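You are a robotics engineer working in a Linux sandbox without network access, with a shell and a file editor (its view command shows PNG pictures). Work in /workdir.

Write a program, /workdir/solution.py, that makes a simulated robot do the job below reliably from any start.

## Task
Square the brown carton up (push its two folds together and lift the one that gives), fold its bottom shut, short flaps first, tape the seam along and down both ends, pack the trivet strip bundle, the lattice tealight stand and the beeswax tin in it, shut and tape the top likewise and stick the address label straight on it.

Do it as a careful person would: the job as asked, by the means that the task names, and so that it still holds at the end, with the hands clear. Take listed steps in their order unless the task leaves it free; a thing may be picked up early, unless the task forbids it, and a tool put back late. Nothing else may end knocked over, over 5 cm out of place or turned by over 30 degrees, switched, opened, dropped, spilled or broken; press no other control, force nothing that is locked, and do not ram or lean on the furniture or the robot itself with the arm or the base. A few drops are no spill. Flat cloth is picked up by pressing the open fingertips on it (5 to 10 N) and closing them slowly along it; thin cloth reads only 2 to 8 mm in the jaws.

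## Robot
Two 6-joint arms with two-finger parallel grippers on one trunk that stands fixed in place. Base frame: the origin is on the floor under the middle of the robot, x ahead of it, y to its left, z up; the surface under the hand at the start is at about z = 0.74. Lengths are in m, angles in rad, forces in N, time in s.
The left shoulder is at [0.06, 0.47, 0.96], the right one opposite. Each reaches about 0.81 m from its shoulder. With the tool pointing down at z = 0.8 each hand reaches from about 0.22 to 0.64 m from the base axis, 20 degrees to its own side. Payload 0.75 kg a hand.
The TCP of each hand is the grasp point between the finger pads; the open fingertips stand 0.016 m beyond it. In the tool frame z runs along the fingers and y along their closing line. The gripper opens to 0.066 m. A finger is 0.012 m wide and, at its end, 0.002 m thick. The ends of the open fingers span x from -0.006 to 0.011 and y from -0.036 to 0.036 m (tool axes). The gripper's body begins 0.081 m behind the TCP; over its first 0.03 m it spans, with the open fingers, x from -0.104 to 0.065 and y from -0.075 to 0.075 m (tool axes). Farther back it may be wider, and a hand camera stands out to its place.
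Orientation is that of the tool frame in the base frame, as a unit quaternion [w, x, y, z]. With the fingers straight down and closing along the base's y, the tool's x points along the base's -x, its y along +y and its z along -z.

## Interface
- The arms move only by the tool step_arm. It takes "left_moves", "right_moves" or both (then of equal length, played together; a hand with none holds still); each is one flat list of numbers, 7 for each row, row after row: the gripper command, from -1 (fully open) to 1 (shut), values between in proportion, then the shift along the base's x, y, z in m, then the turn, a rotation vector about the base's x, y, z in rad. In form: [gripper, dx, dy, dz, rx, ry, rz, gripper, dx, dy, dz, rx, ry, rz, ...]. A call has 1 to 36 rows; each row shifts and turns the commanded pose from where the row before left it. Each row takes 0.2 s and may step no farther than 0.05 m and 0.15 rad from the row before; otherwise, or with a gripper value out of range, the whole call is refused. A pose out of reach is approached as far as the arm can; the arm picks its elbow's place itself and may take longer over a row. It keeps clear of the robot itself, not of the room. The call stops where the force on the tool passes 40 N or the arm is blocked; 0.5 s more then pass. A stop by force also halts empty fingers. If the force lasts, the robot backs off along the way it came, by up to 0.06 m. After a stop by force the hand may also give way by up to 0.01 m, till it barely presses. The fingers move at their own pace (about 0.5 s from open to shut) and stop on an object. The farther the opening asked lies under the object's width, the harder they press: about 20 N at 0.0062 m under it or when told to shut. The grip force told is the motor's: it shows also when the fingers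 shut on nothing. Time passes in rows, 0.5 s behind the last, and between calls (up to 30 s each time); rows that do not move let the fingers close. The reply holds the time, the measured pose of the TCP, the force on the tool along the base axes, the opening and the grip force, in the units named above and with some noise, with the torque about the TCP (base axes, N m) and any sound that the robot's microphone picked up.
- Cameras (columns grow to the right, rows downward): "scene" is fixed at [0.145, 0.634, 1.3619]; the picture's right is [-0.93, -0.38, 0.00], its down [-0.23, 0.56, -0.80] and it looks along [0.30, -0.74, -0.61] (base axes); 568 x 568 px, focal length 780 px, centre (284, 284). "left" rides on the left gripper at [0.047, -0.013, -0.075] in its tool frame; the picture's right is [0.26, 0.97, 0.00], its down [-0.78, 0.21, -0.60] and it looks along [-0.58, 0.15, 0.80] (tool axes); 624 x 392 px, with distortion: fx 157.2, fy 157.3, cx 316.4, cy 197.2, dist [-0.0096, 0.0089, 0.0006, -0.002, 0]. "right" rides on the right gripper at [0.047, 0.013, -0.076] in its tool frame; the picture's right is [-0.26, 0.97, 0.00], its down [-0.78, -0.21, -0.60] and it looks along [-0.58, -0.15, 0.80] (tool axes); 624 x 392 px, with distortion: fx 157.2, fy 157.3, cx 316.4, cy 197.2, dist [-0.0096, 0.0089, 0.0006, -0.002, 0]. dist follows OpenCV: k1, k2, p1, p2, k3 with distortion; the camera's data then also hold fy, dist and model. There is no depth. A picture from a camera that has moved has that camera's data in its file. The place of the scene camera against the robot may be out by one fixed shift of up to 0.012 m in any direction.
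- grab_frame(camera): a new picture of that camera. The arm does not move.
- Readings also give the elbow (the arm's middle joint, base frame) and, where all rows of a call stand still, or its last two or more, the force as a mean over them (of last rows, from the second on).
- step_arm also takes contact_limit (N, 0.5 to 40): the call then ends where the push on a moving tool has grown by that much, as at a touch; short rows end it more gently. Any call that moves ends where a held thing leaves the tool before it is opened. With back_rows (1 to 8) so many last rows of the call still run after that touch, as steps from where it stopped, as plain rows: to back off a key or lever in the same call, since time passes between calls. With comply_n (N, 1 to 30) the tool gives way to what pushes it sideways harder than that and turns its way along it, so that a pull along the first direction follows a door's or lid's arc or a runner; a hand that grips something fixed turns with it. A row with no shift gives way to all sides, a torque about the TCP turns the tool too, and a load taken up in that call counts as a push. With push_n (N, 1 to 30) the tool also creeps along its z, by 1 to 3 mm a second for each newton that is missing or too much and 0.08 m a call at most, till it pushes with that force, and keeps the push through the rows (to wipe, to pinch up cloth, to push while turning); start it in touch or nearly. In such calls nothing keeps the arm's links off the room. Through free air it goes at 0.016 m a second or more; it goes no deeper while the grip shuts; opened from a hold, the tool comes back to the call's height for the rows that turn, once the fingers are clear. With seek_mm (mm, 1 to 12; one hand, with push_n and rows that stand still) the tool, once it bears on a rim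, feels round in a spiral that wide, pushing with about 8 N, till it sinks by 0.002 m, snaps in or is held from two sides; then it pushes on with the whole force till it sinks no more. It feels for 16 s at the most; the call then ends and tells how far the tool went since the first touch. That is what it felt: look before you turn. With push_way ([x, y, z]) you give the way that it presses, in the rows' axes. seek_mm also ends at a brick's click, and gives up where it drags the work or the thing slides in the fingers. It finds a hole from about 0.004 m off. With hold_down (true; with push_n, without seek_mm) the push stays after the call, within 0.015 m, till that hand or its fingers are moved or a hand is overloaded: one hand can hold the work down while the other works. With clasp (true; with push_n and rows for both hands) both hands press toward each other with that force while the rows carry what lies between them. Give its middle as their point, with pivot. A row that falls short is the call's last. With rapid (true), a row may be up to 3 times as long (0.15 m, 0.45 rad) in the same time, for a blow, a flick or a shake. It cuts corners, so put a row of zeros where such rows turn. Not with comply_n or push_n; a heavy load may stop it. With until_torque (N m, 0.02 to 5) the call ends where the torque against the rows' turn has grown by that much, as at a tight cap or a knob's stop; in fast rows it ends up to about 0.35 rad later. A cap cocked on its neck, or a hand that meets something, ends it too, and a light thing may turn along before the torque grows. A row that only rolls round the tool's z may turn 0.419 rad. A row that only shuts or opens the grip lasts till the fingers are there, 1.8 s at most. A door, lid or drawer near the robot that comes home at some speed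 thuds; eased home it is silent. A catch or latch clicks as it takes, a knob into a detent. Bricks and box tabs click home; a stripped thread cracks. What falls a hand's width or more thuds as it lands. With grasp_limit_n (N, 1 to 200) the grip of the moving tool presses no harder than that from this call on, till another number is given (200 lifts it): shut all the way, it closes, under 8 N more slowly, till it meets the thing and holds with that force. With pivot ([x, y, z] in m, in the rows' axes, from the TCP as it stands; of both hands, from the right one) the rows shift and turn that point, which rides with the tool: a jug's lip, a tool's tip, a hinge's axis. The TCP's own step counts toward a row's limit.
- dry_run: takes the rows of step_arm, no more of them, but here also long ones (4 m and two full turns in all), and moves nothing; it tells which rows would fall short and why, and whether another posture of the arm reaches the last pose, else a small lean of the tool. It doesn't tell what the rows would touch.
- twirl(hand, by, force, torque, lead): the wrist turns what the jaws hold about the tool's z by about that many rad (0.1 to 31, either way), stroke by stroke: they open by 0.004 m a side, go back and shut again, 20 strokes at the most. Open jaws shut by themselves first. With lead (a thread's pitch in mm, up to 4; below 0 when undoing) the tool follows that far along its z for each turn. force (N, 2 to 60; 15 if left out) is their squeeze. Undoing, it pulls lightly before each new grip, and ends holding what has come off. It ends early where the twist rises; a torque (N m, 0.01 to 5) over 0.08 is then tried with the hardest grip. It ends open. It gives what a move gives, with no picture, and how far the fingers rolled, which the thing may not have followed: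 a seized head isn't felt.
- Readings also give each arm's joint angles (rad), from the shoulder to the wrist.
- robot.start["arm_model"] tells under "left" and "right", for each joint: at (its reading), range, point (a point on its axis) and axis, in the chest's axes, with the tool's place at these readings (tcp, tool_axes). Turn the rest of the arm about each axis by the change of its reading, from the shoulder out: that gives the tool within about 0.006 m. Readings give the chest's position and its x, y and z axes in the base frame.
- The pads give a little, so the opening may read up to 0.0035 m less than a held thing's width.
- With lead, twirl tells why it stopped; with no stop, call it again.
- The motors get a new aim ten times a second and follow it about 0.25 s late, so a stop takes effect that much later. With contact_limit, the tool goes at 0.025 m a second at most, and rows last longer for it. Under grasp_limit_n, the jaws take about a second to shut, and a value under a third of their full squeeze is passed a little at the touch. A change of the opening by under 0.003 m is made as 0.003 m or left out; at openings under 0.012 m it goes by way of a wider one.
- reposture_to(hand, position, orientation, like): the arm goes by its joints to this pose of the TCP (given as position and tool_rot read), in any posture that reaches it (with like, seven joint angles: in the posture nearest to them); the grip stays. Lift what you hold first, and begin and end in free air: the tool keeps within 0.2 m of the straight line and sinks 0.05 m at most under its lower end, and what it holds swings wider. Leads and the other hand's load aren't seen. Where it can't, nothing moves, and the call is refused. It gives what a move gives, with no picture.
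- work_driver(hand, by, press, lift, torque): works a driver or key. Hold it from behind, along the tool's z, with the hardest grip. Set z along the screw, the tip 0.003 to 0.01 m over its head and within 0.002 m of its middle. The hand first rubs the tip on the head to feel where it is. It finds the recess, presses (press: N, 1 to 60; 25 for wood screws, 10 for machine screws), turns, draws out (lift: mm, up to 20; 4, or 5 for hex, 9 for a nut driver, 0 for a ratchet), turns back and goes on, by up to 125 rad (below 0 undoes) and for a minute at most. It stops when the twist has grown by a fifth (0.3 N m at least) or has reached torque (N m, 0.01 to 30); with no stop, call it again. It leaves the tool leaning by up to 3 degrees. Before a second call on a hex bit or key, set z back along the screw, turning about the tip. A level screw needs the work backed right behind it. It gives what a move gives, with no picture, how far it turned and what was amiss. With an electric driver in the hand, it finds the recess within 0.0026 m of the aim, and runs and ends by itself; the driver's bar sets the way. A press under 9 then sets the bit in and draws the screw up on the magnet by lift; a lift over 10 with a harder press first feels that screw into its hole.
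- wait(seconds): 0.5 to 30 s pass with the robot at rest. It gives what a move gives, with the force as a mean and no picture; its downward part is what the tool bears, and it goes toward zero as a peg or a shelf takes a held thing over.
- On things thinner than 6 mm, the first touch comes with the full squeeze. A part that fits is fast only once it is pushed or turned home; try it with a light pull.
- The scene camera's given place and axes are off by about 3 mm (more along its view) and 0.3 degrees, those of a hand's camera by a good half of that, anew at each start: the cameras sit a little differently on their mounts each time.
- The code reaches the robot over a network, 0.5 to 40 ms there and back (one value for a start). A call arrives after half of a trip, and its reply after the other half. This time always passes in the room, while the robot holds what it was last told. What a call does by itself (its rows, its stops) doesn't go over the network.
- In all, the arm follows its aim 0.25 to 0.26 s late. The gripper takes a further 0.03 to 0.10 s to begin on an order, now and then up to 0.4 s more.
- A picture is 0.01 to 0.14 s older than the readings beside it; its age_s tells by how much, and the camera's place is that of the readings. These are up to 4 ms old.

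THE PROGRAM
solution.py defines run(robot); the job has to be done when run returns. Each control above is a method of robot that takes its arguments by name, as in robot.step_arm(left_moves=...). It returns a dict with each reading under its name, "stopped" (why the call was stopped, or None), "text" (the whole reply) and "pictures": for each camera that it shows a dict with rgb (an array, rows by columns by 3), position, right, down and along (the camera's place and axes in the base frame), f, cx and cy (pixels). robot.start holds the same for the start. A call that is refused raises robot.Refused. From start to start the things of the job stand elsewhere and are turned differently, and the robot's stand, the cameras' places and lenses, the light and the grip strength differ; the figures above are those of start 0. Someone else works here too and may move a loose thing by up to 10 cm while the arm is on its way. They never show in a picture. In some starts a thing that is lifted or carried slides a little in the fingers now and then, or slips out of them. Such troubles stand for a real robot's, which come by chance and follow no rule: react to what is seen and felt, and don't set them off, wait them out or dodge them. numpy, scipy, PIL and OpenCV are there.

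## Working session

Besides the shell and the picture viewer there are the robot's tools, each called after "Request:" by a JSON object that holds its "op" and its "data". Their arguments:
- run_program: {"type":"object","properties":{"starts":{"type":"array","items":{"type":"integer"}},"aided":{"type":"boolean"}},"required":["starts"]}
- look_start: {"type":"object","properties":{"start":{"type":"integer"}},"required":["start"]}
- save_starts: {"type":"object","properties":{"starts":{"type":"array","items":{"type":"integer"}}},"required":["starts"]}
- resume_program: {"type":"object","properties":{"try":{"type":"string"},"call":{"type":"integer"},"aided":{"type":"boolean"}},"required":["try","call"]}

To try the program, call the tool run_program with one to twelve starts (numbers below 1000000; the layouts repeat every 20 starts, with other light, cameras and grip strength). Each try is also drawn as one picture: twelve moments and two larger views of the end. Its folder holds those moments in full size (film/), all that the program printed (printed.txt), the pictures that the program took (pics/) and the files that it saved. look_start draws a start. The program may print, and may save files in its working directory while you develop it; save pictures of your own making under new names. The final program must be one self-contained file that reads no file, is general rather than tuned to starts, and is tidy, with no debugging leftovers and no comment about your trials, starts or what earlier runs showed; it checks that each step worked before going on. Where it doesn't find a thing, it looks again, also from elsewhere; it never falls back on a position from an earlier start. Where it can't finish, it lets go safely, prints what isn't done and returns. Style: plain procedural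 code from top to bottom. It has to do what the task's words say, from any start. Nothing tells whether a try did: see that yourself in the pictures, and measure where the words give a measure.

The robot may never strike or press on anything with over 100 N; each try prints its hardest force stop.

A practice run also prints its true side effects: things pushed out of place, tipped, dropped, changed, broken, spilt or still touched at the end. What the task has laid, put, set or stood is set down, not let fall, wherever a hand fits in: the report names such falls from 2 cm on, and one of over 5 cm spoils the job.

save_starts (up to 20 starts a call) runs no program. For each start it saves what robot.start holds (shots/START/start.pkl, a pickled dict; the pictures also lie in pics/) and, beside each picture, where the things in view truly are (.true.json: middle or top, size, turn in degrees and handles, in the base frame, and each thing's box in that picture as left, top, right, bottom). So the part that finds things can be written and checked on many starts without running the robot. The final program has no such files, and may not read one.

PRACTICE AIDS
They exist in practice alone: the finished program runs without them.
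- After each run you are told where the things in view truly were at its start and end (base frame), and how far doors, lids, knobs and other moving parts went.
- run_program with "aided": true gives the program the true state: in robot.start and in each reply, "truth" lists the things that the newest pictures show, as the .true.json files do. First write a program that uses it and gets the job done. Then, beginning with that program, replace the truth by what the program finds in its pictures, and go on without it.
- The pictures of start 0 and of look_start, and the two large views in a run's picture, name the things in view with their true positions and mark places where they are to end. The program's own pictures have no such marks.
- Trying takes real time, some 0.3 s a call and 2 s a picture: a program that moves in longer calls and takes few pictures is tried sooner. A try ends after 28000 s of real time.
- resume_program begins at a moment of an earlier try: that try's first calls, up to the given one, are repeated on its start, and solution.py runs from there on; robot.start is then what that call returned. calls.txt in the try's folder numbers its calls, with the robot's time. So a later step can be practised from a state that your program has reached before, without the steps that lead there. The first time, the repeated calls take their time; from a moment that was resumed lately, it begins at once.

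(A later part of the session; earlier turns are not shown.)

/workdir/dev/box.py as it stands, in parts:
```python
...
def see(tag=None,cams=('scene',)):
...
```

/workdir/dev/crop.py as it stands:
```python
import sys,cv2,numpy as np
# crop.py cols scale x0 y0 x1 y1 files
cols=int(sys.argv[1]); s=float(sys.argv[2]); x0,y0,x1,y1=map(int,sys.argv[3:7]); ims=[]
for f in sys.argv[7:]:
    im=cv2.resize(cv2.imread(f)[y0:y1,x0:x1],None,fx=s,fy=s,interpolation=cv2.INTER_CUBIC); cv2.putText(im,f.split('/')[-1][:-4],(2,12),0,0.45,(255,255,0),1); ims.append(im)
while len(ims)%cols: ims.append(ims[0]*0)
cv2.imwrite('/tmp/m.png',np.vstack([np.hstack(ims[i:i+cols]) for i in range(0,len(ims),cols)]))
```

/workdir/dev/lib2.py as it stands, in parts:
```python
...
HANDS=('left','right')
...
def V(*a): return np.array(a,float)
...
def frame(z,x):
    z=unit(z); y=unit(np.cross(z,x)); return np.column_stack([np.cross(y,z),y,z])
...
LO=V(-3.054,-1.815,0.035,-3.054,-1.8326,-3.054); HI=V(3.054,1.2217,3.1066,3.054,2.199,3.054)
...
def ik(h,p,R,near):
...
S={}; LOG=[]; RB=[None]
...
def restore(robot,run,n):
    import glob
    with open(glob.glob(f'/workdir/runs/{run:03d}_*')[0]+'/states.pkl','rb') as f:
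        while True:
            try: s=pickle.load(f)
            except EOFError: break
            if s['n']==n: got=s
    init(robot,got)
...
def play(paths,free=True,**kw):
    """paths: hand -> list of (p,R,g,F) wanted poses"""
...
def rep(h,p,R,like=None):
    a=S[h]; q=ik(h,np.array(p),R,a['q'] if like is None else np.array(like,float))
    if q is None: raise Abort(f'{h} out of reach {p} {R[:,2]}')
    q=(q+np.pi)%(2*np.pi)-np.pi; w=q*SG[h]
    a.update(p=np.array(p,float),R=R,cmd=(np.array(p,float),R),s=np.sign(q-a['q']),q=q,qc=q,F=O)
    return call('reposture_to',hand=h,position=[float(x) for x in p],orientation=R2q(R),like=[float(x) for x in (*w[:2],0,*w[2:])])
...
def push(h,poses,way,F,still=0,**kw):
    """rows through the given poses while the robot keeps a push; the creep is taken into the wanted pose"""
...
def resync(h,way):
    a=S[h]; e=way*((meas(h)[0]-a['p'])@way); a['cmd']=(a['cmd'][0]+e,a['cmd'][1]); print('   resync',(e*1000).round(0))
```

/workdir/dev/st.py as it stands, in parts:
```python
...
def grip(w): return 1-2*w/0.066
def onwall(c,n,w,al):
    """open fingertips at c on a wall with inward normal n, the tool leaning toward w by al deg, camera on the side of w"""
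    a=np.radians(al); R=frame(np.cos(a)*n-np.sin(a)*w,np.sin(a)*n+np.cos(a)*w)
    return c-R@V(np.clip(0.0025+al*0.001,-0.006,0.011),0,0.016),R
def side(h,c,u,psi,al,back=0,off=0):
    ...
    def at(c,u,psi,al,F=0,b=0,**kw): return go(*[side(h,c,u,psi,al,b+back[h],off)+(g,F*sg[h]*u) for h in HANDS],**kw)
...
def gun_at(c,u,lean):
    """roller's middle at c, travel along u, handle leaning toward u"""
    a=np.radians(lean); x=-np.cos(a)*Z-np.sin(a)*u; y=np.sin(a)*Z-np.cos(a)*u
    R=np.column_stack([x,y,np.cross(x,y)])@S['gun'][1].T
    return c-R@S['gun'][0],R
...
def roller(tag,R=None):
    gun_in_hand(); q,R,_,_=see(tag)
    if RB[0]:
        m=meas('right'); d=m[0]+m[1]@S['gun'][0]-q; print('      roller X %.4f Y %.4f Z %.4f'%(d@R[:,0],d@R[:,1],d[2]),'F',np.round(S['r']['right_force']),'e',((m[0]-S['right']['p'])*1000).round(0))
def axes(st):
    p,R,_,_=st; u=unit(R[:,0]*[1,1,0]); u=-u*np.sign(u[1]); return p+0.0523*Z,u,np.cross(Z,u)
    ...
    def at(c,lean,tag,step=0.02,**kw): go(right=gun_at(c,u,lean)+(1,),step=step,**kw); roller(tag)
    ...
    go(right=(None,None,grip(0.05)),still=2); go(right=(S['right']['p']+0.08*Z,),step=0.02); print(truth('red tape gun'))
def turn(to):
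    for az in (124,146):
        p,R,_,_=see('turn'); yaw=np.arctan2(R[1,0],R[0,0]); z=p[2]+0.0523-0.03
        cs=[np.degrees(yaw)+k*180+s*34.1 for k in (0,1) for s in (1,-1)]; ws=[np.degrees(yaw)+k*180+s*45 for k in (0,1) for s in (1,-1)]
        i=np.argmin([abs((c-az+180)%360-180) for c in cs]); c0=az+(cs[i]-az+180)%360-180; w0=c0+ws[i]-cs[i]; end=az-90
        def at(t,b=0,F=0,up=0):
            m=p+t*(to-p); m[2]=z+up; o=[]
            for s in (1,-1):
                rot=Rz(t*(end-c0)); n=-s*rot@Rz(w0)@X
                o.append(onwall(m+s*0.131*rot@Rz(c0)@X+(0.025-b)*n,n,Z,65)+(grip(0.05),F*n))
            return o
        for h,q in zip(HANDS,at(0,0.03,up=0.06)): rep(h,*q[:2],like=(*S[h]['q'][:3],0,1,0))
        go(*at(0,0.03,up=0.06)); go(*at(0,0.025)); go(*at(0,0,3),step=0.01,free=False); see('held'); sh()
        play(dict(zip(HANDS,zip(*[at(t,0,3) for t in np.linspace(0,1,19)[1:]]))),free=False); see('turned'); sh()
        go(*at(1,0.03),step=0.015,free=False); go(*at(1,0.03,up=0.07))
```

```bash
cd /workdir && cat >> dev/lib2.py <<'E'
def margin(h,poses,near):
    """least distance to a joint limit along the poses, and the first posture"""
    m=9; q=first=(ik(h,*poses[0][:2],np.array(near,float))+np.pi)%(2*np.pi)-np.pi
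    for t in poses:
        q=ik(h,*t[:2],q)
        if q is None: return -9,first
        m=min(m,(q-LO).min(),(HI-q).min(),q[4]*np.sign(first[4]))
    return m,first
def choose(h,options):
    best=None
    for k,poses in options.items():
        for s in (1,-1):
            q=ik(h,*poses[0][:2],V(0,0,1,0,1,0))
            if q is None: continue
            if s*q[4]<0: q=q*V(1,1,1,1,-1,1)+V(0,0,0,np.pi,0,np.pi)
            m,q=margin(h,poses,q); sc=min(m,0.4)-0.02*np.abs(q-S[h]['q']).sum()
            if best is None or sc>best[0]: best=sc,k,q,m
    print('   choose',h,best[1],best[2].round(1),'margin %.2f'%best[3])
    return best[1:3]
E
python3 - <<'E'
s=open('/workdir/dev/st.py').read()
s=s.replace('''def onwall(c,n,w,al):''','''def onwall(c,n,w,al,cam=1):''')
s=s.replace('''R=frame(np.cos(a)*n-np.sin(a)*w,np.sin(a)*n+np.cos(a)*w)
    return c-R@V(np.clip(0.0025+al*0.001,-0.006,0.011),0,0.016),R''','''R=frame(np.cos(a)*n-np.sin(a)*w,cam*(np.sin(a)*n+np.cos(a)*w))
    return c-R@V(np.clip(0.0025+cam*al*0.001,-0.006,0.011),0,0.016),R''')
s=s.replace('''            for s in (1,-1):
                rot=Rz''','''            for s,h in zip((1,-1),HANDS):
                rot=Rz''').replace("n,Z,65)+","n,Z,65,cam[h])+")
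s=s.replace('''        for h,q in zip(HANDS,at(0,0.03,up=0.06)): rep(h,*q[:2],like=(*S[h]['q'][:3],0,1,0))''','''        cam={}; opts={}
        for k in (1,-1): cam.update(left=k,right=k); opts[k]=[at(0,0.03,up=0.06)]+[at(t) for t in np.linspace(0,1,10)]
        for i,h in enumerate(HANDS):
            cam[h],q=choose(h,{k:[o[i] for o in v] for k,v in opts.items()}); rep(h,*opts[cam[h]][0][i][:2],like=q)''')
open('/workdir/dev/st.py','w').write(s)
E
dev/dry | tail -30
```

```text
   gun  h [-0.007  0.     0.022] angle 19 twist 0 roller [ 0.069 -0.033  0.244] at [ 0.354 -0.234  0.908]
wall n=280 t=337 [ 0.368 -0.11   0.861] yaw -97 Z [-0.  0. -1.] th 89 bb=90 fb=90 ft=1 lb=90 rb=90 
   push 281 None e [0. 0. 0.] k 912 None
   gun  h [-0.007  0.     0.022] angle 19 twist 0 roller [ 0.069 -0.033  0.244] at [ 0.354 -0.234  0.858]
down n=281 t=337 [ 0.368 -0.11   0.861] yaw -97 Z [-0.  0. -1.] th 89 bb=90 fb=90 ft=1 lb=90 rb=90 
MARK down call 281 t 336.7
   gun  h [-0.007  0.     0.022] angle 19 twist 0 roller [ 0.069 -0.033  0.244] at [ 0.351 -0.257  0.874]
off n=282 t=337 [ 0.368 -0.11   0.861] yaw -97 Z [-0.  0. -1.] th 89 bb=90 fb=90 ft=1 lb=90 rb=90 
   resync [-0. -0. -0.]
   gun  h [-0.007  0.     0.022] angle 19 twist 0 roller [ 0.069 -0.033  0.244] at [ 0.338 -0.367  0.894]
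off n=283 t=337 [ 0.368 -0.11   0.861] yaw -97 Z [-0.  0. -1.] th 89 bb=90 fb=90 ft=1 lb=90 rb=90 
   gun  h [-0.007  0.     0.022] angle 19 twist 0 roller [ 0.069 -0.033  0.244] at [ 0.333 -0.406  0.864]
look n=284 t=337 [ 0.368 -0.11   0.861] yaw -97 Z [-0.  0. -1.] th 89 bb=90 fb=90 ft=1 lb=90 rb=90 
MARK half call 287 t 336.7
   gun  h [-0.007  0.     0.022] angle 19 twist 0 roller [ 0.069 -0.033  0.244] at [ 0.546 -0.538  0.823]
   gun  h [-0.007  0.     0.022] angle 19 twist 0 roller [ 0.069 -0.033  0.244] at [ 0.546 -0.538  0.743]
   gun 55 h [-0.007  0.     0.022] angle 19 twist 0 roller [ 0.069 -0.033  0.244] at [ 0.5   -0.559  0.718]
   gun 40 h [-0.007  0.     0.022] angle 19 twist 0 roller [ 0.069 -0.033  0.244] at [ 0.455 -0.579  0.676]
   gun 25 h [-0.007  0.     0.022] angle 19 twist 0 roller [ 0.069 -0.033  0.244] at [ 0.422 -0.593  0.622]
   gun 10 h [-0.007  0.     0.022] angle 19 twist 0 roller [ 0.069 -0.033  0.244] at [ 0.404 -0.601  0.56 ]
   gun 0 h [-0.007  0.     0.022] angle 19 twist 0 roller [ 0.069 -0.033  0.244] at [ 0.401 -0.603  0.516]
None
MARK put call 296 t 336.7
turn n=296 t=337 [ 0.368 -0.11   0.861] yaw -97 Z [-0.  0. -1.] th 89 bb=90 fb=90 ft=1 lb=90 rb=90 
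   choose left -1 [-1.1  0.3  1.6  0.1  0.8 -0.3] margin -9.00
   choose right -1 [ 0.4  0.4  1.4  0.4  1.5 -2. ] margin 0.46
held n=301 t=337 [ 0.368 -0.11   0.861] yaw -97 Z [-0.  0. -1.] th 89 bb=90 fb=90 ft=1 lb=90 rb=90 
    l [ 0.316 -0.004  0.896] q [-1.1  0.4  1.6  0.1  0.7 -0.3]
    r [ 0.421 -0.216  0.896] q [ 0.4  0.4  1.6  0.4  1.3 -2. ]
ABORT left out of reach [ 0.4222 -0.0306  0.8955] [-0.2474 -0.3426 -0.9063] [169, 8, 143, 118]
```

```bash
cd /workdir && python3 - <<'E'
s=open('/workdir/dev/st.py').read()
s=s[:s.index('def turn(to):')]+'''def lean(az,a,cam=1):
    d=Rz(az)@X; return frame(-np.cos(np.radians(a))*Z-np.sin(np.radians(a))*d,-cam*d)
def turn(to):
    for half,a in ((0.0735,0.075),(0.1085,0.045)):
        p,R,_,_=see('turn'); yaw=np.degrees(np.arctan2(R[1,0],R[0,0])); z=p[2]+0.0523-0.025
        n0=180+(yaw+(90 if half<0.1 else 0)+90)%180-90
        T={'left':lean(135,35),'right':lean(-70,25)}
        def at(t,b=0,up=0):
            m=p+t*(to-p); m[2]=z+up; Q=Rz(n0+t*(90-n0))
            return [(tip(m+s*Q@V(half+0.005+b,-a,0),T[h]),T[h],1,O) for s,h in zip((1,-1),HANDS)]
        if half<0.1:
            for h,q in zip(HANDS,at(0,0.03,up=0.07)): rep(h,*q[:2],like=(*S[h]['q'][:3],0,1,0))
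        go(*at(0,0.03,up=0.07)); go(*at(0,0.025)); go(*at(0),step=0.01); see('held'); sh()
        play(dict(zip(HANDS,zip(*[at(t) for t in np.linspace(0,1,19)[1:]])))); see('turned'); sh()
        go(*at(1,0.03),step=0.015); go(*at(1,0.03,up=0.07))
'''
open('/workdir/dev/st.py','w').write(s)
E
dev/dry | tail -16
```

```text
   gun 55 h [-0.007  0.     0.022] angle 19 twist 0 roller [ 0.069 -0.033  0.244] at [ 0.5   -0.559  0.718]
   gun 40 h [-0.007  0.     0.022] angle 19 twist 0 roller [ 0.069 -0.033  0.244] at [ 0.455 -0.579  0.676]
   gun 25 h [-0.007  0.     0.022] angle 19 twist 0 roller [ 0.069 -0.033  0.244] at [ 0.422 -0.593  0.622]
   gun 10 h [-0.007  0.     0.022] angle 19 twist 0 roller [ 0.069 -0.033  0.244] at [ 0.404 -0.601  0.56 ]
   gun 0 h [-0.007  0.     0.022] angle 19 twist 0 roller [ 0.069 -0.033  0.244] at [ 0.401 -0.603  0.516]
None
MARK put call 296 t 336.7
turn n=296 t=337 [ 0.368 -0.11   0.861] yaw -97 Z [-0.  0. -1.] th 89 bb=90 fb=90 ft=1 lb=90 rb=90 
held n=301 t=337 [ 0.368 -0.11   0.861] yaw -97 Z [-0.  0. -1.] th 89 bb=90 fb=90 ft=1 lb=90 rb=90 
    l [ 0.293 -0.02   0.902] q [-1.2  0.4  1.7  0.5  0.5  2.4]
    r [ 0.44  -0.2    0.903] q [0.4 0.4 1.6 0.5 1.1 1.5]
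turned n=302 t=337 [ 0.368 -0.11   0.861] yaw -97 Z [-0.  0. -1.] th 89 bb=90 fb=90 ft=1 lb=90 rb=90 
    l [ 0.399 -0.025  0.902] q [-1.   0.6  1.4  0.2  0.6  2.8]
    r [ 0.257 -0.195  0.903] q [ 0.7 -0.   2.2  0.5  0.9  1.6]
turn n=304 t=337 [ 0.368 -0.11   0.861] yaw -97 Z [-0.  0. -1.] th 89 bb=90 fb=90 ft=1 lb=90 rb=90 
ABORT left out of reach [ 0.3249 -0.1793  0.9717] [ 0.4056 -0.4056 -0.8192] [169, 8, 139, 137, 118]
```

Request:
{"op": "resume_program", "data": {"try": "047_start2", "call": 263, "aided": true}}

```text
start 2: the program ran to its end; ended at 411 s after 91 calls; force stops 0; side effects: none; picture: runs/056_start2/film.png
truly, at the start (base frame, m): brown carton middle [0.371, -0.112, 0.742], turned -94.0 degrees; trivet strip bundle middle [0.488, 0.189, 0.749], turned 120.0 degrees; brown carton inside top [0.326, -0.11, 0.813], turned -94.0 degrees; lattice tealight stand middle [0.52, 0.034, 0.76], turned -112.0 degrees; beeswax tin middle [0.327, 0.083, 0.75], turned 36.0 degrees; address label middle [0.62, 0.187, 0.815], turned -103.0 degrees; brown carton left bottom flap middle [0.291, -0.072, 0.748], turned to 0.0 degrees (shut 90.0, open 0.0); brown carton front bottom flap middle [0.285, -0.107, 0.742], turned to 0.0 degrees (shut 90.0, open 0.0); brown carton left wall middle [0.373, -0.077, 0.748], turned to 2.0 degrees (shut 90.0, open 0.0); brown carton back bottom flap middle [0.276, -0.247, 0.751], turned to 0.0 degrees (shut 90.0, open 0.0); brown carton back wall middle [0.362, -0.252, 0.751], turned to 178.0 degrees (shut 90.0, open 0.0); brown carton left top flap middle [0.455, -0.082, 0.748], turned to 0.0 degrees (shut 90.0, open 0.0); brown carton front top flap middle [0.457, -0.118, 0.742], turned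 to 0.0 degrees (shut 90.0, open 0.0); label feeder middle [0.645, 0.181, 0.777], turned -103.0 degrees; brown carton back top flap middle [0.448, -0.257, 0.751], turned to 0.0 degrees (shut 90.0, open 0.0); leaflet middle [0.694, -0.167, 0.873], turned -91.0 degrees
truly, at the end (base frame, m): brown carton middle [0.393, -0.099, 0.861], turned 93.0 degrees; trivet strip bundle middle [0.488, 0.189, 0.749], turned 120.0 degrees; brown carton inside top [0.321, -0.103, 0.906], turned 93.0 degrees; lattice tealight stand middle [0.522, 0.038, 0.76], turned -114.0 degrees; beeswax tin middle [0.327, 0.083, 0.75], turned 36.0 degrees; address label middle [0.62, 0.187, 0.815], turned -103.0 degrees; brown carton right bottom flap middle [0.317, -0.032, 0.908], turned to 90.0 degrees (shut 90.0, open 0.0); brown carton left bottom flap middle [0.325, -0.174, 0.908], turned to 90.0 degrees (shut 90.0, open 0.0); brown carton right wall middle [0.315, 0.004, 0.861], turned to 89.4 degrees (shut 90.0, open 0.0); brown carton left wall middle [0.327, -0.209, 0.861], turned to 89.4 degrees (shut 90.0, open 0.0); brown carton front bottom flap middle [0.357, -0.101, 0.912], turned to 90.3 degrees (shut 90.0, open 0.0); brown carton back bottom flap middle [0.285, -0.104, 0.912], turned to 90.3 degrees (shut 90.0, open 0.0); brown carton back wall middle [0.249, -0.106, 0.861], turned to 90.6 degrees (shut 90.0, open 0.0); brown carton right top flap middle [0.315, 0.004, 0.779], turned to 0.0 degrees (shut 90.0, open 0.0); brown carton left top flap middle [0.327, -0.209, 0.779], turned to 1.2 degrees (shut 90.0, open 0.0); brown carton back top flap middle [0.25, -0.106, 0.775], turned to 0.6 degrees (shut 90.0, open 0.0)
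truly, parts that move: brown carton left bottom flap turns from 90 (shut) to 0 (open) degrees: 0 at the start, 0 to 136.2 on the way, 90 at the end; brown carton front bottom flap turns from 90 (shut) to 0 (open) degrees: 0 at the start, -4.2 to 90.3 on the way, 90.3 at the end; brown carton left wall turns from 90 (shut) to 0 (open) degrees: 2 at the start, 2 to 135 on the way, 89.4 at the end; brown carton back bottom flap turns from 90 (shut) to 0 (open) degrees: 0 at the start, -3.3 to 90.3 on the way, 90.3 at the end; brown carton back wall turns from 90 (shut) to 0 (open) degrees: 178 at the start, 45 to 178 on the way, 90.6 at the end; brown carton left top flap turns from 90 (shut) to 0 (open) degrees: 0 at the start, 0 to 2.2 on the way, 1.2 at the end; brown carton front top flap turns from 90 (shut) to 0 (open) degrees: 0 at the start, -2.7 to 3 on the way, 0.4 at the end; brown carton back top flap turns from 90 (shut) to 0 (open) degrees: 0 at the start, -1 to 3.3 on the way, 0.6 at the end
```

```bash
cd /workdir && dev/p 150
```

```text
/workdir/runs/056_start2
half n=264 t=337 [ 0.368 -0.11   0.861] yaw -97 Z [-0.  0. -1.] th 89 bb=90 fb=90 ft=1 lb=90 
   gun  h [-0.005  0.001  0.018] angle 3 twist 1 roller [ 0.005 -0.029  0.253] at [ 0.367 -0.098  0.96 ]
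over n=267 t=338 [ 0.368 -0.11   0.861] yaw -97 Z [-0.  0. -1.] th 89 bb=90 fb=90 ft=1 lb=90 rb=90 
      roller X -0.0118 Y 0.0029 Z 0.0983 F [ -6.  -6. -13.] e [-2.  0. -2.]
   gun  h [-0.006 -0.     0.018] angle 3 twist 1 roller [ 0.005 -0.028  0.254] at [ 0.371 -0.094  0.941]
above n=270 t=339 [ 0.368 -0.11   0.861] yaw -97 Z [-0.  0. -1.] th 89 bb=90 fb=90 ft=1 lb=90 rb=90 
      roller X -0.0161 Y -0.0004 Z 0.0799 F [9. 6. 3.] e [ 2.  1. -2.]
   SOUND 271 heard rip
   SOUND 272 heard rip
   push 272 None e [-1. -2. -1.] k 513 rip
   gun  h [-0.006  0.001  0.019] angle 3 twist 1 roller [ 0.006 -0.028  0.254] at [ 0.373 -0.094  0.924]
on n=274 t=342 [ 0.368 -0.11   0.861] yaw -97 Z [-0.  0. -1.] th 89 bb=90 fb=90 ft=1 lb=90 rb=90 
      roller X -0.0165 Y -0.0026 Z 0.0632 F [4. 4. 8.] e [-1. -2.  0.]
   SOUND 275 heard rip
   push 275 None e [-3.  3. -6.] k 512 rip
   gun  h [-0.006  0.002  0.018] angle 2 twist 3 roller [ 0.003 -0.018  0.254] at [ 0.367 -0.136  0.925]
roll n=277 t=345 [ 0.368 -0.11   0.861] yaw -97 Z [-0.  0. -1.] th 89 bb=90 fb=90 ft=1 lb=90 rb=90 
      roller X 0.0264 Y -0.0020 Z 0.0636 F [4. 3. 8.] e [-3.  3.  0.]
   SOUND 279 heard rip, rip
   push 279 None e [-2.  2. -8.] k 586 rip, rip
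   gun  h [-0.005  0.003  0.018] angle 1 twist 7 roller [-0.001 -0.001  0.255] at [ 0.367 -0.176  0.925]
roll n=281 t=348 [ 0.368 -0.11   0.861] yaw -97 Z [-0.  0. -1.] th 89 bb=90 fb=90 ft=1 lb=90 
      roller X 0.0660 Y -0.0065 Z 0.0632 F [4. 3. 7.] e [-2.  2.  0.]
   SOUND 283 heard rip
   gun  h [-0.007  0.004  0.018] angle 1 twist 1 roller [-0.003 -0.027  0.253] at [ 0.353 -0.258  0.935]
off n=285 t=349 [ 0.368 -0.11   0.861] yaw -97 Z [-0.  0. -1.] th 89 bb=90 fb=90 ft=1 lb=90 rb=90 
      roller X 0.1489 Y -0.0023 Z 0.0735 F [ 0.  2. -9.] e [-1. -4. -1.]
   resync [-0. -0. -1.]
braced n=290 t=354 [ 0.368 -0.11   0.861] yaw -97 Z [-0.  0. -1.] th 89 bb=90 fb=90 ft=1 lb=90 rb=90 
   gun  h [-0.014  0.006  0.016] angle -1 twist 1 roller [-0.02  -0.024  0.252] at [ 0.374 -0.264  0.923]
round n=293 t=356 [ 0.368 -0.11   0.861] yaw -97 Z [-0.  0. -1.] th 89 bb=90 fb=90 ft=1 lb=90 rb=90 
      roller X 0.1526 Y -0.0233 Z 0.0622 F [ 2.  0. -2.] e [ 2. -5.  1.]
   gun  h [-0.018  0.004  0.016] angle -3 twist -1 roller [-0.029 -0.032  0.25 ] at [ 0.367 -0.254  0.888]
round n=296 t=358 [ 0.368 -0.11   0.861] yaw -97 Z [-0.  0. -1.] th 89 bb=90 fb=90 ft=1 lb=90 rb=90 
      roller X 0.1434 Y -0.0159 Z 0.0271 F [-3.  5. -1.] e [ 4. -3. -1.]
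   gun  h [-0.018  0.004  0.016] angle -3 twist -1 roller [-0.029 -0.031  0.25 ] at [ 0.357 -0.235  0.904]
near n=299 t=359 [ 0.368 -0.11   0.861] yaw -97 Z [-0.  0. -1.] th 89 bb=90 fb=90 ft=1 lb=90 rb=90 
      roller X 0.1259 Y -0.0033 Z 0.0431 F [  4.  -3. -10.] e [ 3. -1. -1.]
   SOUND 300 heard rip
   push 300 None e [ 6. 13.  4.] k 1093 rip
   gun  h [-0.018  0.006  0.015] angle -3 twist -0 roller [-0.03  -0.029  0.249] at [ 0.364 -0.222  0.915]
wall n=302 t=362 [ 0.37  -0.107  0.861] yaw -97 Z [-0.  0. -1.] th 89 bb=90 fb=90 lb=90 
      roller X 0.1147 Y -0.0084 Z 0.0538 F [ 3. -6. -7.] e [ 4. -0.  4.]
   push 303 None e [ 4.  6. 14.] k 1109 None
   gun  h [-0.019  0.006  0.014] angle -3 twist 8 roller [-0.03   0.007  0.251] at [ 0.371 -0.217  0.918]
down n=305 t=364 [ 0.372 -0.104  0.861] yaw -96 Z [-0.  0. -1.] th 89 bb=90 fb=90 lb=90 
      roller X 0.1125 Y -0.0113 Z 0.0562 F [ -3. -10.   8.] e [ 3. -0. 14.]
MARK down call 305 t 364.5
   SOUND 306 heard snap
   gun  h [-0.017  0.004  0.013] angle -3 twist -6 roller [-0.031 -0.054  0.243] at [ 0.353 -0.274  0.816]
off n=308 t=366 [ 0.372 -0.111  0.861] yaw -97 Z [-0.  0. -1.] th 89 bb=90 fb=90 lb=90 
      roller X 0.1646 Y -0.0017 Z -0.0454 F [ 0.  1. -9.] e [ 1.  2. -0.]
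   resync [0. 2. 0.]
   gun  h [-0.012  0.005  0.015] angle -1 twist -4 roller [-0.017 -0.046  0.247] at [ 0.319 -0.355  0.898]
off n=311 t=368 [ 0.372 -0.111  0.861] yaw -97 Z [-0.  0. -1.] th 89 bb=90 fb=90 lb=90 rb=90 
      roller X 0.2488 Y 0.0214 Z 0.0363 F [ 0.  0. -8.] e [-2.  0. -1.]
   gun  h [-0.007  0.003  0.018] angle 1 twist -5 roller [-0.002 -0.05   0.249] at [ 0.309 -0.404  0.858]
look n=314 t=370 [ 0.372 -0.111  0.861] yaw -97 Z [-0.  0. -1.] th 89 bb=90 fb=90 lb=90 rb=90 
      roller X 0.2985 Y 0.0244 Z -0.0030 F [-6. -1. -9.] e [-4.  1. -3.]
MARK half call 317 t 371.9
   gun  h [-0.008 -0.     0.019] angle 5 twist 1 roller [ 0.014 -0.029  0.254] at [ 0.585 -0.511  0.827]
   gun  h [-0.008 -0.001  0.02 ] angle 6 twist 1 roller [ 0.015 -0.031  0.254] at [ 0.592 -0.513  0.756]
   gun 55 h [-0.01  -0.001  0.017] angle -6 twist 0 roller [-0.033 -0.033  0.251] at [ 0.596 -0.518  0.76 ]
   gun 40 h [-0.012 -0.001  0.014] angle -25 twist -1 roller [-0.11  -0.037  0.227] at [ 0.608 -0.519  0.767]
   gun 25 h [-0.011 -0.003  0.009] angle -42 twist -3 roller [-0.168 -0.048  0.181] at [ 0.614 -0.526  0.772]
   gun 10 h [-0.009 -0.003  0.005] angle -58 twist -5 roller [-0.205 -0.055  0.127] at [ 0.613 -0.534  0.771]
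   gun 0 h [-0.007 -0.004  0.003] angle -69 twist -5 roller [-0.223 -0.057  0.086] at [ 0.611 -0.536  0.771]
{'name': 'red tape gun', 'centre': [0.461, -0.539, 0.769], 'size': [0.307, 0.125, 0.058], 'yaw': 21.0, 'tilt': 0, 'foot_top_z': [0.74, 0.798], 'handle
MARK put call 334 t 385.7
turn n=335 t=386 [ 0.372 -0.111  0.861] yaw -97 Z [-0.  0. -1.] th 89 bb=90 fb=90 lb=90 rb=90 
held n=341 t=395 [ 0.375 -0.112  0.861] yaw -100 Z [ 0.  0. -1.] th 89 bb=90 fb=90 lb=90 rb=90 
    l [ 0.296 -0.02   0.9  ] e [-1.  0. -1.] [-0.  0.  0.] F [-4.  9.  0.] gap 0.0 q [-1.2  0.4  1.7  0.5  0.5  2.4]
    r [ 0.443 -0.201  0.9  ] e [ 1.  1. -3.] [ 0. -0. -0.] F [10.  2. -0.] gap 0.0 q [0.4 0.4 1.6 0.5 1.1 1.4]
turned n=343 t=400 [ 0.333 -0.105  0.861] yaw -179 Z [-0. -0. -1.] th 89 bb=90 fb=90 lb=90 rb=90 
    l [ 0.399 -0.023  0.9  ] e [ 0.  2. -1.] [0. 0. 0.] F [-6.  9.  0.] gap 0.0 q [-1.   0.6  1.4  0.2  0.6  2.7]
    r [ 0.256 -0.195  0.905] e [-2.  0.  2.] [ 0. -0.  0.] F [ 6.  3. -1.] gap 0.0 q [ 0.7 -0.   2.2  0.6  0.9  1.6]
turn n=346 t=401 [ 0.333 -0.105  0.861] yaw -179 Z [-0. -0. -1.] th 89 bb=90 fb=90 lb=90 rb=90 
held n=350 t=405 [ 0.336 -0.106  0.861] yaw 180 Z [-0.  0. -1.] th 89 bb=90 fb=90 lb=90 rb=90 
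    l [ 0.207 -0.057  0.901] e [-5. -2. -1.] [-0.  0. -0.] F [-2.  6.  1.] gap 0.0 q [-1.4  0.4  1.6  0.6  0.7  2.1]
    r [ 0.45  -0.155  0.9  ] e [ 1. -1. -3.] [-0. -0. -0.] F [11.  5. -2.] gap 0.0 q [0.5 0.5 1.4 0.5 1.2 1.6]
turned n=352 t=409 [ 0.321 -0.103  0.861] yaw 93 Z [-0.  0. -1.] th 89 bb=90 fb=90 lb=90 rb=90 
    l [0.373 0.014 0.902] e [ 5.  4. -0.] [0. 0. 0.] F [-5.  8.  0.] gap 0.0 q [-1.   0.4  1.6  0.3  0.5  2.7]
    r [ 0.288 -0.229  0.906] e [1. 1. 3.] [ 0. -0.  0.] F [ 7.  3. -1.] gap 0.0 q [ 0.6 -0.   2.2  0.5  0.9  1.5]
MARK turned call 354 t 411.4
```

View /workdir/runs/056_start2/film.png

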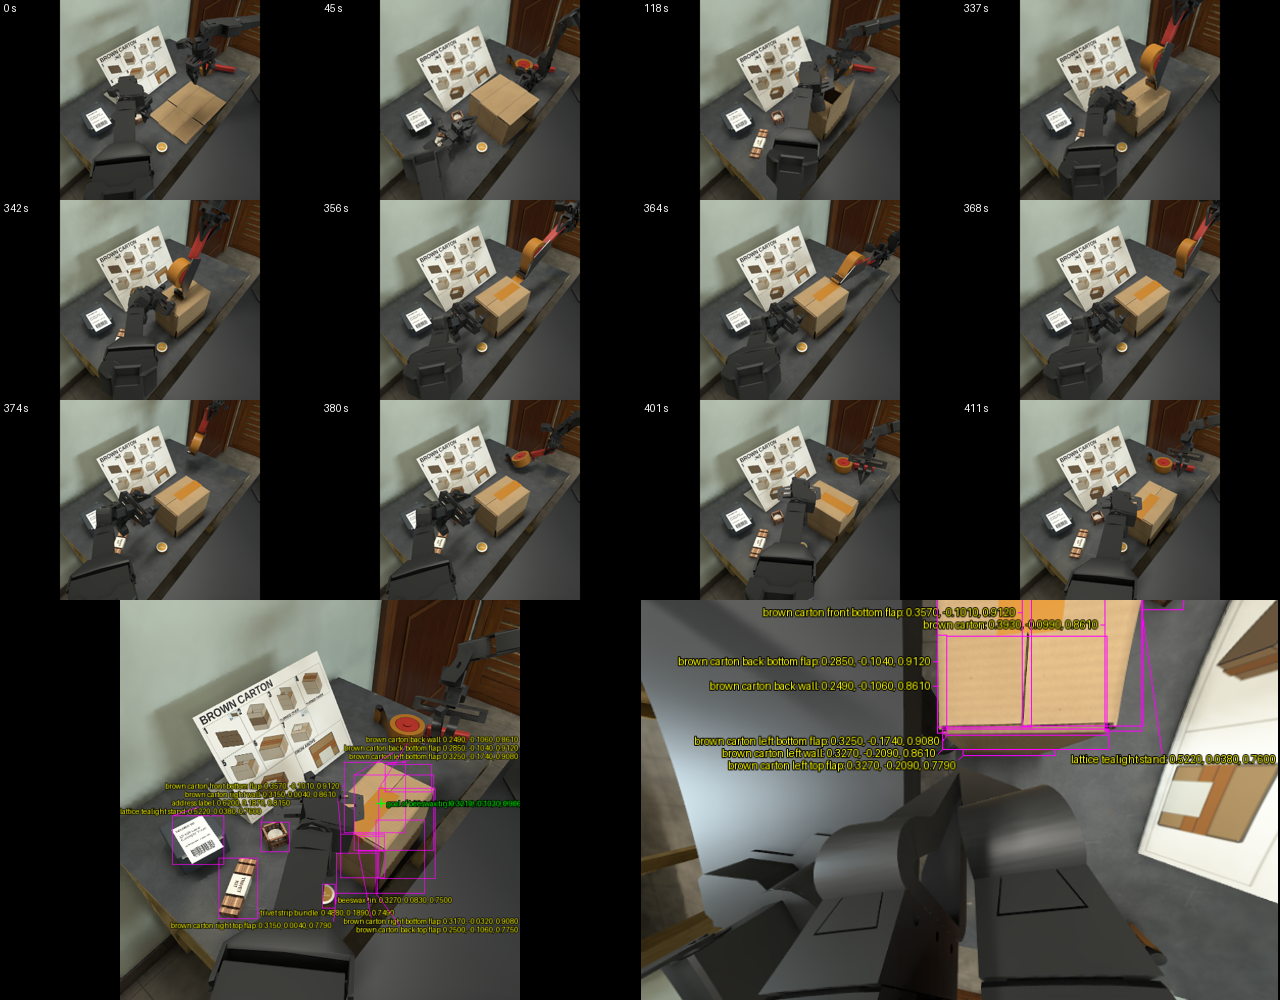

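```bash
cd /workdir
cat > solution.py <<'E'
import sys; sys.path.insert(0,'/workdir/dev')
from st import *
@guard
def run(robot):
    restore(robot,56,296); S['loud']=1
    top,u,v=axes(see('half')); e=top+0.1085*u
    def at(c,lean,tag,step=0.02,**kw): go(right=gun_at(c,u,lean)+(1,),step=step,**kw); roller(tag)
    def line(d,n): a=S['right']; return [(a['p']+d*t,a['R']) for t in np.linspace(0,1,n+1)[1:]]
    at(e+0.03*u-0.045*Z,90,'round'); at(e+0.018*u-0.045*Z,90,'near')
    push('right',[],-u,7,still=10); roller('wall')
    for i in range(4):
        push('right',line(0.018*Z,5),-u,7); roller('up')
    at(e+0.04*u+0.02*Z,80,'off',free=False); resync('right',u); at(e+0.15*u-0.02*Z,45,'off'); at(e+0.19*u-0.06*Z,10,'look'); pic('right')
E
dev/dry | grep -i -E 'abort|error|limit'; echo ok
```

```text
ok
```

Request:
{"op": "resume_program", "data": {"try": "056_start2", "call": 296, "aided": true}}

```text
start 2: the program ran to its end; ended at 373 s after 32 calls; force stops 0; side effects: order carton left is still touched; order gun is still touched; picture: runs/057_start2/film.png
truly, at the start (base frame, m): brown carton middle [0.371, -0.112, 0.742], turned -94.0 degrees; trivet strip bundle middle [0.488, 0.189, 0.749], turned 120.0 degrees; brown carton inside top [0.326, -0.11, 0.813], turned -94.0 degrees; lattice tealight stand middle [0.52, 0.034, 0.76], turned -112.0 degrees; beeswax tin middle [0.327, 0.083, 0.75], turned 36.0 degrees; address label middle [0.62, 0.187, 0.815], turned -103.0 degrees; brown carton left bottom flap middle [0.291, -0.072, 0.748], turned to 0.0 degrees (shut 90.0, open 0.0); brown carton front bottom flap middle [0.285, -0.107, 0.742], turned to 0.0 degrees (shut 90.0, open 0.0); brown carton left wall middle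 [0.373, -0.077, 0.748], turned to 2.0 degrees (shut 90.0, open 0.0); brown carton back bottom flap middle [0.276, -0.247, 0.751], turned to 0.0 degrees (shut 90.0, open 0.0); brown carton back wall middle [0.362, -0.252, 0.751], turned to 178.0 degrees (shut 90.0, open 0.0); brown carton left top flap middle [0.455, -0.082, 0.748], turned to 0.0 degrees (shut 90.0, open 0.0); brown carton front top flap middle [0.457, -0.118, 0.742], turned to 0.0 degrees (shut 90.0, open 0.0); label feeder middle [0.645, 0.181, 0.777], turned -103.0 degrees; brown carton back top flap middle [0.448, -0.257, 0.751], turned to 0.0 degrees (shut 90.0, open 0.0); leaflet middle [0.694, -0.167, 0.873], turned -91.0 degrees
truly, at the end (base frame, m): brown carton middle [0.291, -0.1, 0.861], turned -97.0 degrees; trivet strip bundle middle [0.488, 0.189, 0.749], turned 120.0 degrees; brown carton inside top [0.362, -0.109, 0.906], turned -97.0 degrees; lattice tealight stand middle [0.522, 0.038, 0.76], turned -114.0 degrees; beeswax tin middle [0.327, 0.083, 0.75], turned 36.0 degrees; address label middle [0.62, 0.187, 0.815], turned -103.0 degrees; brown carton left wall middle [0.376, -0.003, 0.861], turned to 89.4 degrees (shut 90.0, open 0.0); brown carton left bottom flap middle [0.371, -0.039, 0.908], turned to 90.0 degrees (shut 90.0, open 0.0); brown carton left top flap middle [0.375, -0.004, 0.779], turned to 1.2 degrees (shut 90.0, open 0.0); brown carton back bottom flap middle [0.398, -0.115, 0.912], turned to 90.3 degrees (shut 90.0, open 0.0); brown carton front bottom flap middle [0.326, -0.104, 0.912], turned to 90.3 degrees (shut 90.0, open 0.0); red tape gun middle [0.323, -0.368, 0.993], turned 115.0 degrees; brown carton back wall middle [0.433, -0.119, 0.861],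 turned to 90.6 degrees (shut 90.0, open 0.0); brown carton front top flap middle [0.292, -0.1, 0.775], turned to 1.3 degrees (shut 90.0, open 0.0); brown carton right bottom flap middle [0.353, -0.18, 0.908], turned to 90.0 degrees (shut 90.0, open 0.0); brown carton right wall middle [0.349, -0.215, 0.861], turned to 89.4 degrees (shut 90.0, open 0.0)
truly, parts that move: brown carton left bottom flap turns from 90 (shut) to 0 (open) degrees: 0 at the start, 0 to 90 on the way, 90 at the end; brown carton front bottom flap turns from 90 (shut) to 0 (open) degrees: 0 at the start, 0 to 90.3 on the way, 90.3 at the end; brown carton left wall turns from 90 (shut) to 0 (open) degrees: 2 at the start, 2 to 89.4 on the way, 89.4 at the end; brown carton back bottom flap turns from 90 (shut) to 0 (open) degrees: 0 at the start, 0 to 90.3 on the way, 90.3 at the end; brown carton back wall turns from 90 (shut) to 0 (open) degrees: 178 at the start, 90.6 to 178 on the way, 90.6 at the end; brown carton left top flap turns from 90 (shut) to 0 (open) degrees: 0 at the start, 0 to 1.2 on the way, 1.2 at the end; brown carton front top flap turns from 90 (shut) to 0 (open) degrees: 0 at the start, 0 to 1.6 on the way, 1.3 at the end; brown carton back top flap turns from 90 (shut) to 0 (open) degrees: 0 at the start, 0 to 0 on the way, 0 at the end
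```

```bash
cd /workdir && dev/pp; d=$(ls -d runs/* | tail -1); ls $d/pics/*right.png | tail -1 | xargs -I{} cp {} /tmp/m.png
```

```text
/workdir/runs/057_start2 half n=297 t=358 [ 0.368 -0.11 0.861] yaw -97 bb=90 fb=90 ft=1 lb=90 rb=90 
 [-0.018 0.004 0.015] angle -3 twist -1 round n=300 t=359 [ 0.368 -0.11 0.861] yaw -97 bb=90 fb=90 ft=1 lb=90 rb=90 roller X 0.1410 Y -0.0057 Z 0.0041 F [-3. 3. -0.] e [ 3. -2. -0.] 
 [-0.018 0.004 0.015] angle -3 twist -1 near n=303 t=360 [ 0.368 -0.11 0.861] yaw -97 bb=90 fb=90 ft=1 lb=90 rb=90 roller X 0.1258 Y -0.0023 Z 0.0051 F [ 3. -4. -10.] e [ 2. 1. -1.] SOUND 304 heard snap, rip push 304 Non
 [-0.018 0.003 0.015] angle -3 twist -4 wall n=306 t=362 [ 0.37 -0.107 0.862] yaw -97 bb=90 fb=90 lb=90 rb=90 roller X 0.1215 Y -0.0078 Z -0.0104 F [ 3. -9. -9.] e [ 3. -0. 0.] push 307 None e [ 4. 4. -3.] k 1082 None 
 [-0.018 0.003 0.015] angle -3 twist -5 up n=309 t=364 [ 0.37 -0.106 0.867] yaw -97 bb=90 fb=90 lb=90 rb=90 roller X 0.1210 Y -0.0067 Z -0.0088 F [ 2. -8. -11.] e [ 3. -0. -3.] SOUND 310 heard rip push 310 None e [ 4. 2.
 [-0.018 0.004 0.015] angle -3 twist -6 up n=312 t=366 [ 0.37 -0.104 0.864] yaw -97 bb=90 fb=90 lb=90 rb=90 roller X 0.1211 Y -0.0098 Z 0.0110 F [ 3. -10. -11.] e [ 4. -0. -3.] push 313 None e [ 4. 1. -3.] k 1111 None 
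 [-0.018 0.004 0.015] angle -3 twist -6 up n=315 t=367 [ 0.37 -0.103 0.862] yaw -96 bb=90 fb=90 lb=90 rb=90 roller X 0.1214 Y -0.0095 Z 0.0305 F [ 4. -11. -10.] e [ 4. -1. -3.] push 316 None e [ 4. 0. -3.] k 1123 None 
 [-0.017 0.004 0.015] angle -3 twist -5 up n=318 t=369 [ 0.369 -0.106 0.872] yaw -97 bb=90 fb=90 lb=90 rb=90 roller X 0.1209 Y -0.0093 Z 0.0425 F [ 2. -10. -8.] e [ 4. -0. -3.] 
 [-0.016 0.005 0.014] angle -2 twist -5 off n=321 t=370 [ 0.362 -0.109 0.861] yaw -97 bb=90 fb=90 lb=90 rb=90 roller X 0.1469 Y -0.0004 Z 0.0743 F [ 0. 1. -9.] e [-2. 1. -2.] resync [0. 1. 0.] SOUND 322 heard snap 
 [-0.012 0.004 0.017] angle -1 twist -4 off n=324 t=371 [ 0.362 -0.109 0.861] yaw -97 bb=90 fb=90 lb=90 rb=90 roller X 0.2546 Y 0.0058 Z 0.0296 F [-1. -1. -8.] e [-3. 1. -2.] 
 [-0.006 0.003 0.02 ] angle 1 twist -4 look n=327 t=373 [ 0.362 -0.109 0.861] yaw -97 bb=90 fb=90 lb=90 rb=90 roller X 0.2985 Y 0.0131 Z -0.0141 F [-5. -3. -8.] e [-2. 1. -4.]
```

View /tmp/m.png

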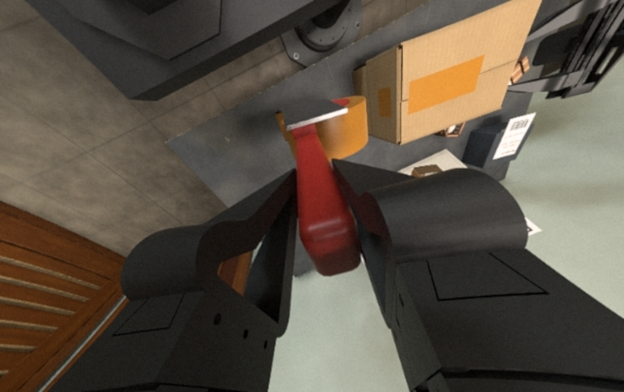

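```bash
cd /workdir && d=$(ls -d runs/* | tail -1); f=$(ls $d/pics/*right.png | tail -1); python3 dev/crop.py 1 5 335 0 545 160 $f; cat dev/ov.py; ls $d/pics | tail -4
```

```text
import sys,glob; sys.path.insert(0,'/workdir/dev')
from box import *
from top import proj,load
def edges(p,R,th,ang):
    c=corners(th); E=[]
    for i,n in enumerate(WALLS):
        a,b=c[i],c[(i+1)%4]; d=unit(b-a); out=np.cross(Z,d); a=a+out*TH; b=b+out*TH; h=HALF[n]
        E+=[(a+h*Z,b+h*Z),(a-h*Z,b-h*Z),(a+h*Z,a-h*Z),(b+h*Z,b-h*Z)]
        for e,s in (('top',1),('bottom',-1)):
            f=np.radians(ang.get(f'{n} {e} flap',0)); dr=FLAP*(s*Z*np.cos(f)-out*np.sin(f)); A,B=a+s*h*Z,b+s*h*Z
            E+=[(A,A+dr),(B,B+dr),(A+dr,B+dr)]
    return [(R@a+p,R@b+p) for a,b in E]
def draw(im,c,E,col=(0,255,0)):
    for a,b in E:
        P=a+np.linspace(0,1,30)[:,None]*(b-a); u,v=proj(c,P)
        for x,y in zip(u,v):
            if 0<x<im.shape[1] and 0<y<im.shape[0]: cv2.circle(im,(int(x*16),int(y*16)),12,col,-1,16,4)
def states(run):
    o={}
    with open(glob.glob(f'/workdir/runs/{run:03d}_*')[0]+'/states.pkl','rb') as f:
        while True:
            try: s=pickle.load(f)
            except EOFError: return o
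            o[s['n']]=s
if __name__=='__main__':
    run=int(sys.argv[1]); st=states(run); ims=[]
    for a in sys.argv[2:]:
        f,n=a.split(':'); c=load(glob.glob(f'/workdir/runs/{run:03d}_*')[0]+f'/pics/{f}.png'); S.update(st[int(n)])
        im=c['rgb'].copy(); draw(im,c,edges(*state(S['T'])))
        for h in HANDS:
            p,R=meas(h); g=S['r'][h+'_finger_gap']/2
            draw(im,c,[(p+R@V(-.006,s*g,.016),p+R@V(.006,s*g,.016)) for s in (1,-1)],(255,0,0))
        ims.append(im)
    cv2.imwrite('/tmp/m.png',np.vstack([np.hstack(ims[i:i+2]) for i in range(0,len(ims),2)])[...,::-1])
359_scene.json
359_scene.png
360_right.json
360_right.png
```

View /tmp/m.png

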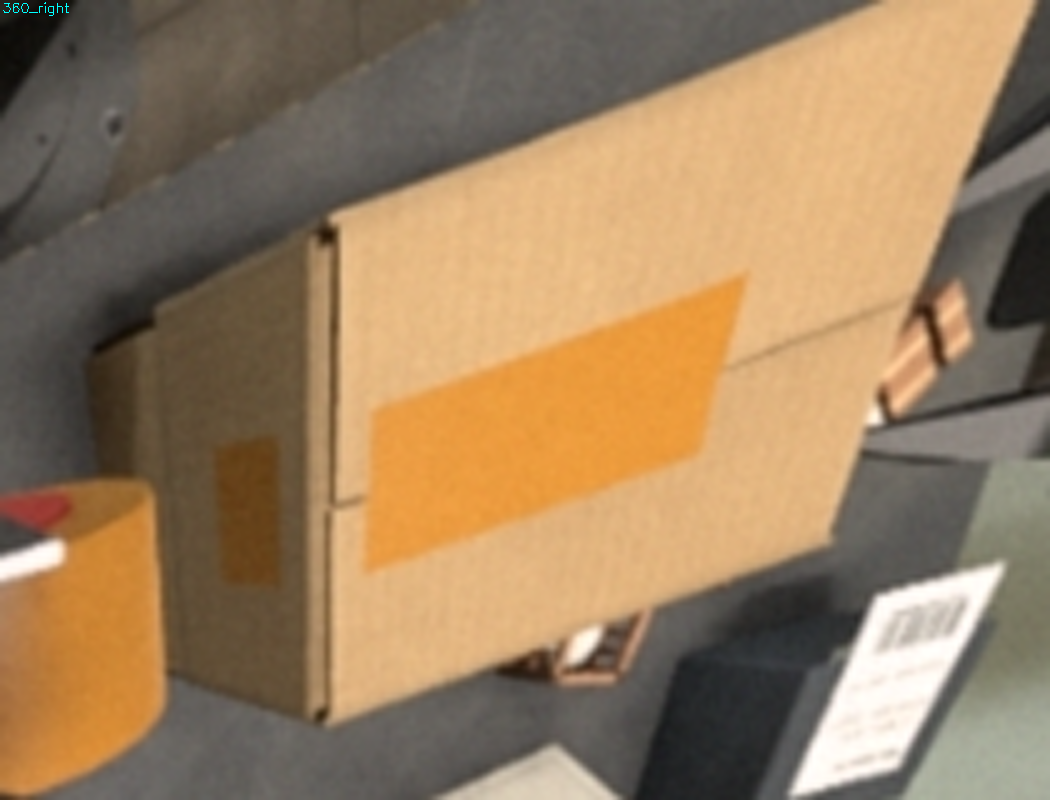

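```bash
cd /workdir && ls runs/056_start2/pics/*right.png; grep -n "right" runs/056_start2/calls.txt | grep grab | tail -12 | cut -c1-80
```

```text
runs/056_start2/pics/344_right.png
runs/056_start2/pics/363_right.png
```

```bash
cd /workdir && python3 dev/crop.py 1 4 335 0 545 160 runs/056_start2/pics/344_right.png; cat runs/055_start2/solution.py; grep -v '^[ .]*$' runs/055_start2/printed.txt | grep -E "roller X|SOUND|push" | cut -c1-90
```

```text
import sys; sys.path.insert(0,'/workdir/dev')
from st import *
@guard
def run(robot):
    restore(robot,54,561); S['loud']=1; st=see('start'); p,R,th,_=st; u=R[:,0]; top=p+0.0523*Z
    e=top+0.1085*u
    def at(c,lean,tag,step=0.02,w=u):
        r=go(right=gun_at(c,w,lean)+(1,),step=step,free=False); roller(tag)
    def press(n,Fs):
        for F in Fs:
            r=push('right',[],n,F,still=8); roller(F)
            if 'rip' in (r.get('heard') or ''): return True
    def slide(d,n,F):
        a=S['right']; push('right',[(a['p']+d*t,a['R']) for t in np.linspace(0,1,11)[1:]],n,F,still=5); roller('slide')
    at(e+0.06*u-0.01*Z,90,'round'); at(e+0.03*u-0.012*Z,90,'near'); at(e+0.014*u-0.012*Z,90,'near')
    press(-u,(2,4,7)); slide(-0.025*Z,-u,5)
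    at(e+0.04*u-0.04*Z,80,'off'); at(e+0.14*u-0.04*Z,45,'off'); at(e+0.19*u-0.07*Z,10,'look'); pic('right')
    mark('one')
    at(e+0.19*u,10,'up')
    rep('right',*gun_at(e+0.1*u,-u,-50),like=S['right']['q']+V(0,0,0,0,0,-3)); roller('turned'); sh('right')
    at(e+0.05*u-0.04*Z,-60,'near',w=-u); at(e+0.03*u-0.04*Z,-60,'near',w=-u); at(e+0.014*u-0.04*Z,-60,'near',w=-u)
    press(-u,(2,4,7)); slide(0.03*Z,-u,5)
    at(e+0.04*u-0.0*Z,-60,'off',w=-u); at(e+0.14*u,-60,'off',w=-u); pic('right'); at(e+0.1*u-0.1*Z,-50,'look',w=-u); pic('right')
      roller X 0.1786 Y -0.0346 Z 0.0265 F [-2.  4. -2.] e [ 2. -1. -3.]
      roller X 0.1426 Y -0.0080 Z 0.0261 F [ 5. -4. -9.] e [ 2. -1. -3.]
      roller X 0.1246 Y -0.0041 Z 0.0315 F [ 4. -4. -8.] e [ 3. -1. -2.]
   push 572 None moved [ 3.  2. -3.] []
      roller X 0.1212 Y -0.0045 Z 0.0291 F [ 3. -5. -8.] e [0. 0. 0.]
   push 575 None moved [1. 1. 0.] []
      roller X 0.1216 Y -0.0078 Z 0.0288 F [ 2. -8. -9.] e [0. 0. 0.]
   SOUND 578 heard rip
   push 578 None moved [ 1.  2. -0.] ['heard: rip']
      roller X 0.1218 Y -0.0109 Z 0.0271 F [  2. -11.  -8.] e [0. 0. 0.]
   push 581 None moved [2. 1. 5.] []
      roller X 0.1208 Y -0.0158 Z 0.0059 F [-1. -8. -0.] e [0. 0. 0.]
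      roller X 0.1441 Y 0.0048 Z 0.0093 F [-0.  2. -9.] e [2. 6. 0.]
   SOUND 587 heard snap
      roller X 0.2354 Y 0.0134 Z 0.0165 F [-1. -1. -8.] e [0. 7. 2.]
      roller X 0.2802 Y 0.0243 Z -0.0192 F [-5. -1. -9.] e [-2.  8.  2.]
      roller X 0.2876 Y 0.0089 Z 0.0545 F [ -6.  -1. -10.] e [-1.  7.  2.]
      roller X 0.2123 Y -0.0027 Z 0.0380 F [ 6. -4. -5.] e [-0. -2. -9.]
      roller X 0.1639 Y -0.0101 Z 0.0009 F [ 0. -1. -1.] e [ 3. -2. -2.]
      roller X 0.1436 Y -0.0039 Z 0.0042 F [ 5. -5. -6.] e [ 2. -3. -2.]
      roller X 0.1270 Y -0.0063 Z 0.0019 F [ 6. -5. -8.] e [ 3. -3. -3.]
   push 609 None moved [ 3.  1. -3.] []
      roller X 0.1234 Y -0.0067 Z 0.0034 F [ 5. -5. -5.] e [0. 0. 0.]
   push 612 None moved [ 1.  5. -0.] []
      roller X 0.1198 Y -0.0105 Z -0.0037 F [ 4. -6. -6.] e [0. 0. 0.]
   push 615 None moved [ 1.  8. -0.] []
      roller X 0.1202 Y -0.0100 Z -0.0235 F [ 5. -7. -6.] e [0. 0. 0.]
   push 618 None moved [-1.  5. -7.] []
      roller X 0.1201 Y -0.0100 Z -0.0061 F [-1. -7. -9.] e [0. 0. 0.]
      roller X 0.1365 Y -0.0052 Z 0.0697 F [-5.  4. -6.] e [ 5.  9. 14.]
      roller X 0.2373 Y -0.0089 Z 0.0671 F [-3.  6. -6.] e [ 5. 10. 14.]
      roller X 0.1975 Y -0.0075 Z -0.0323 F [ 5. -5. -5.] e [ 6.  9. 15.]
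```

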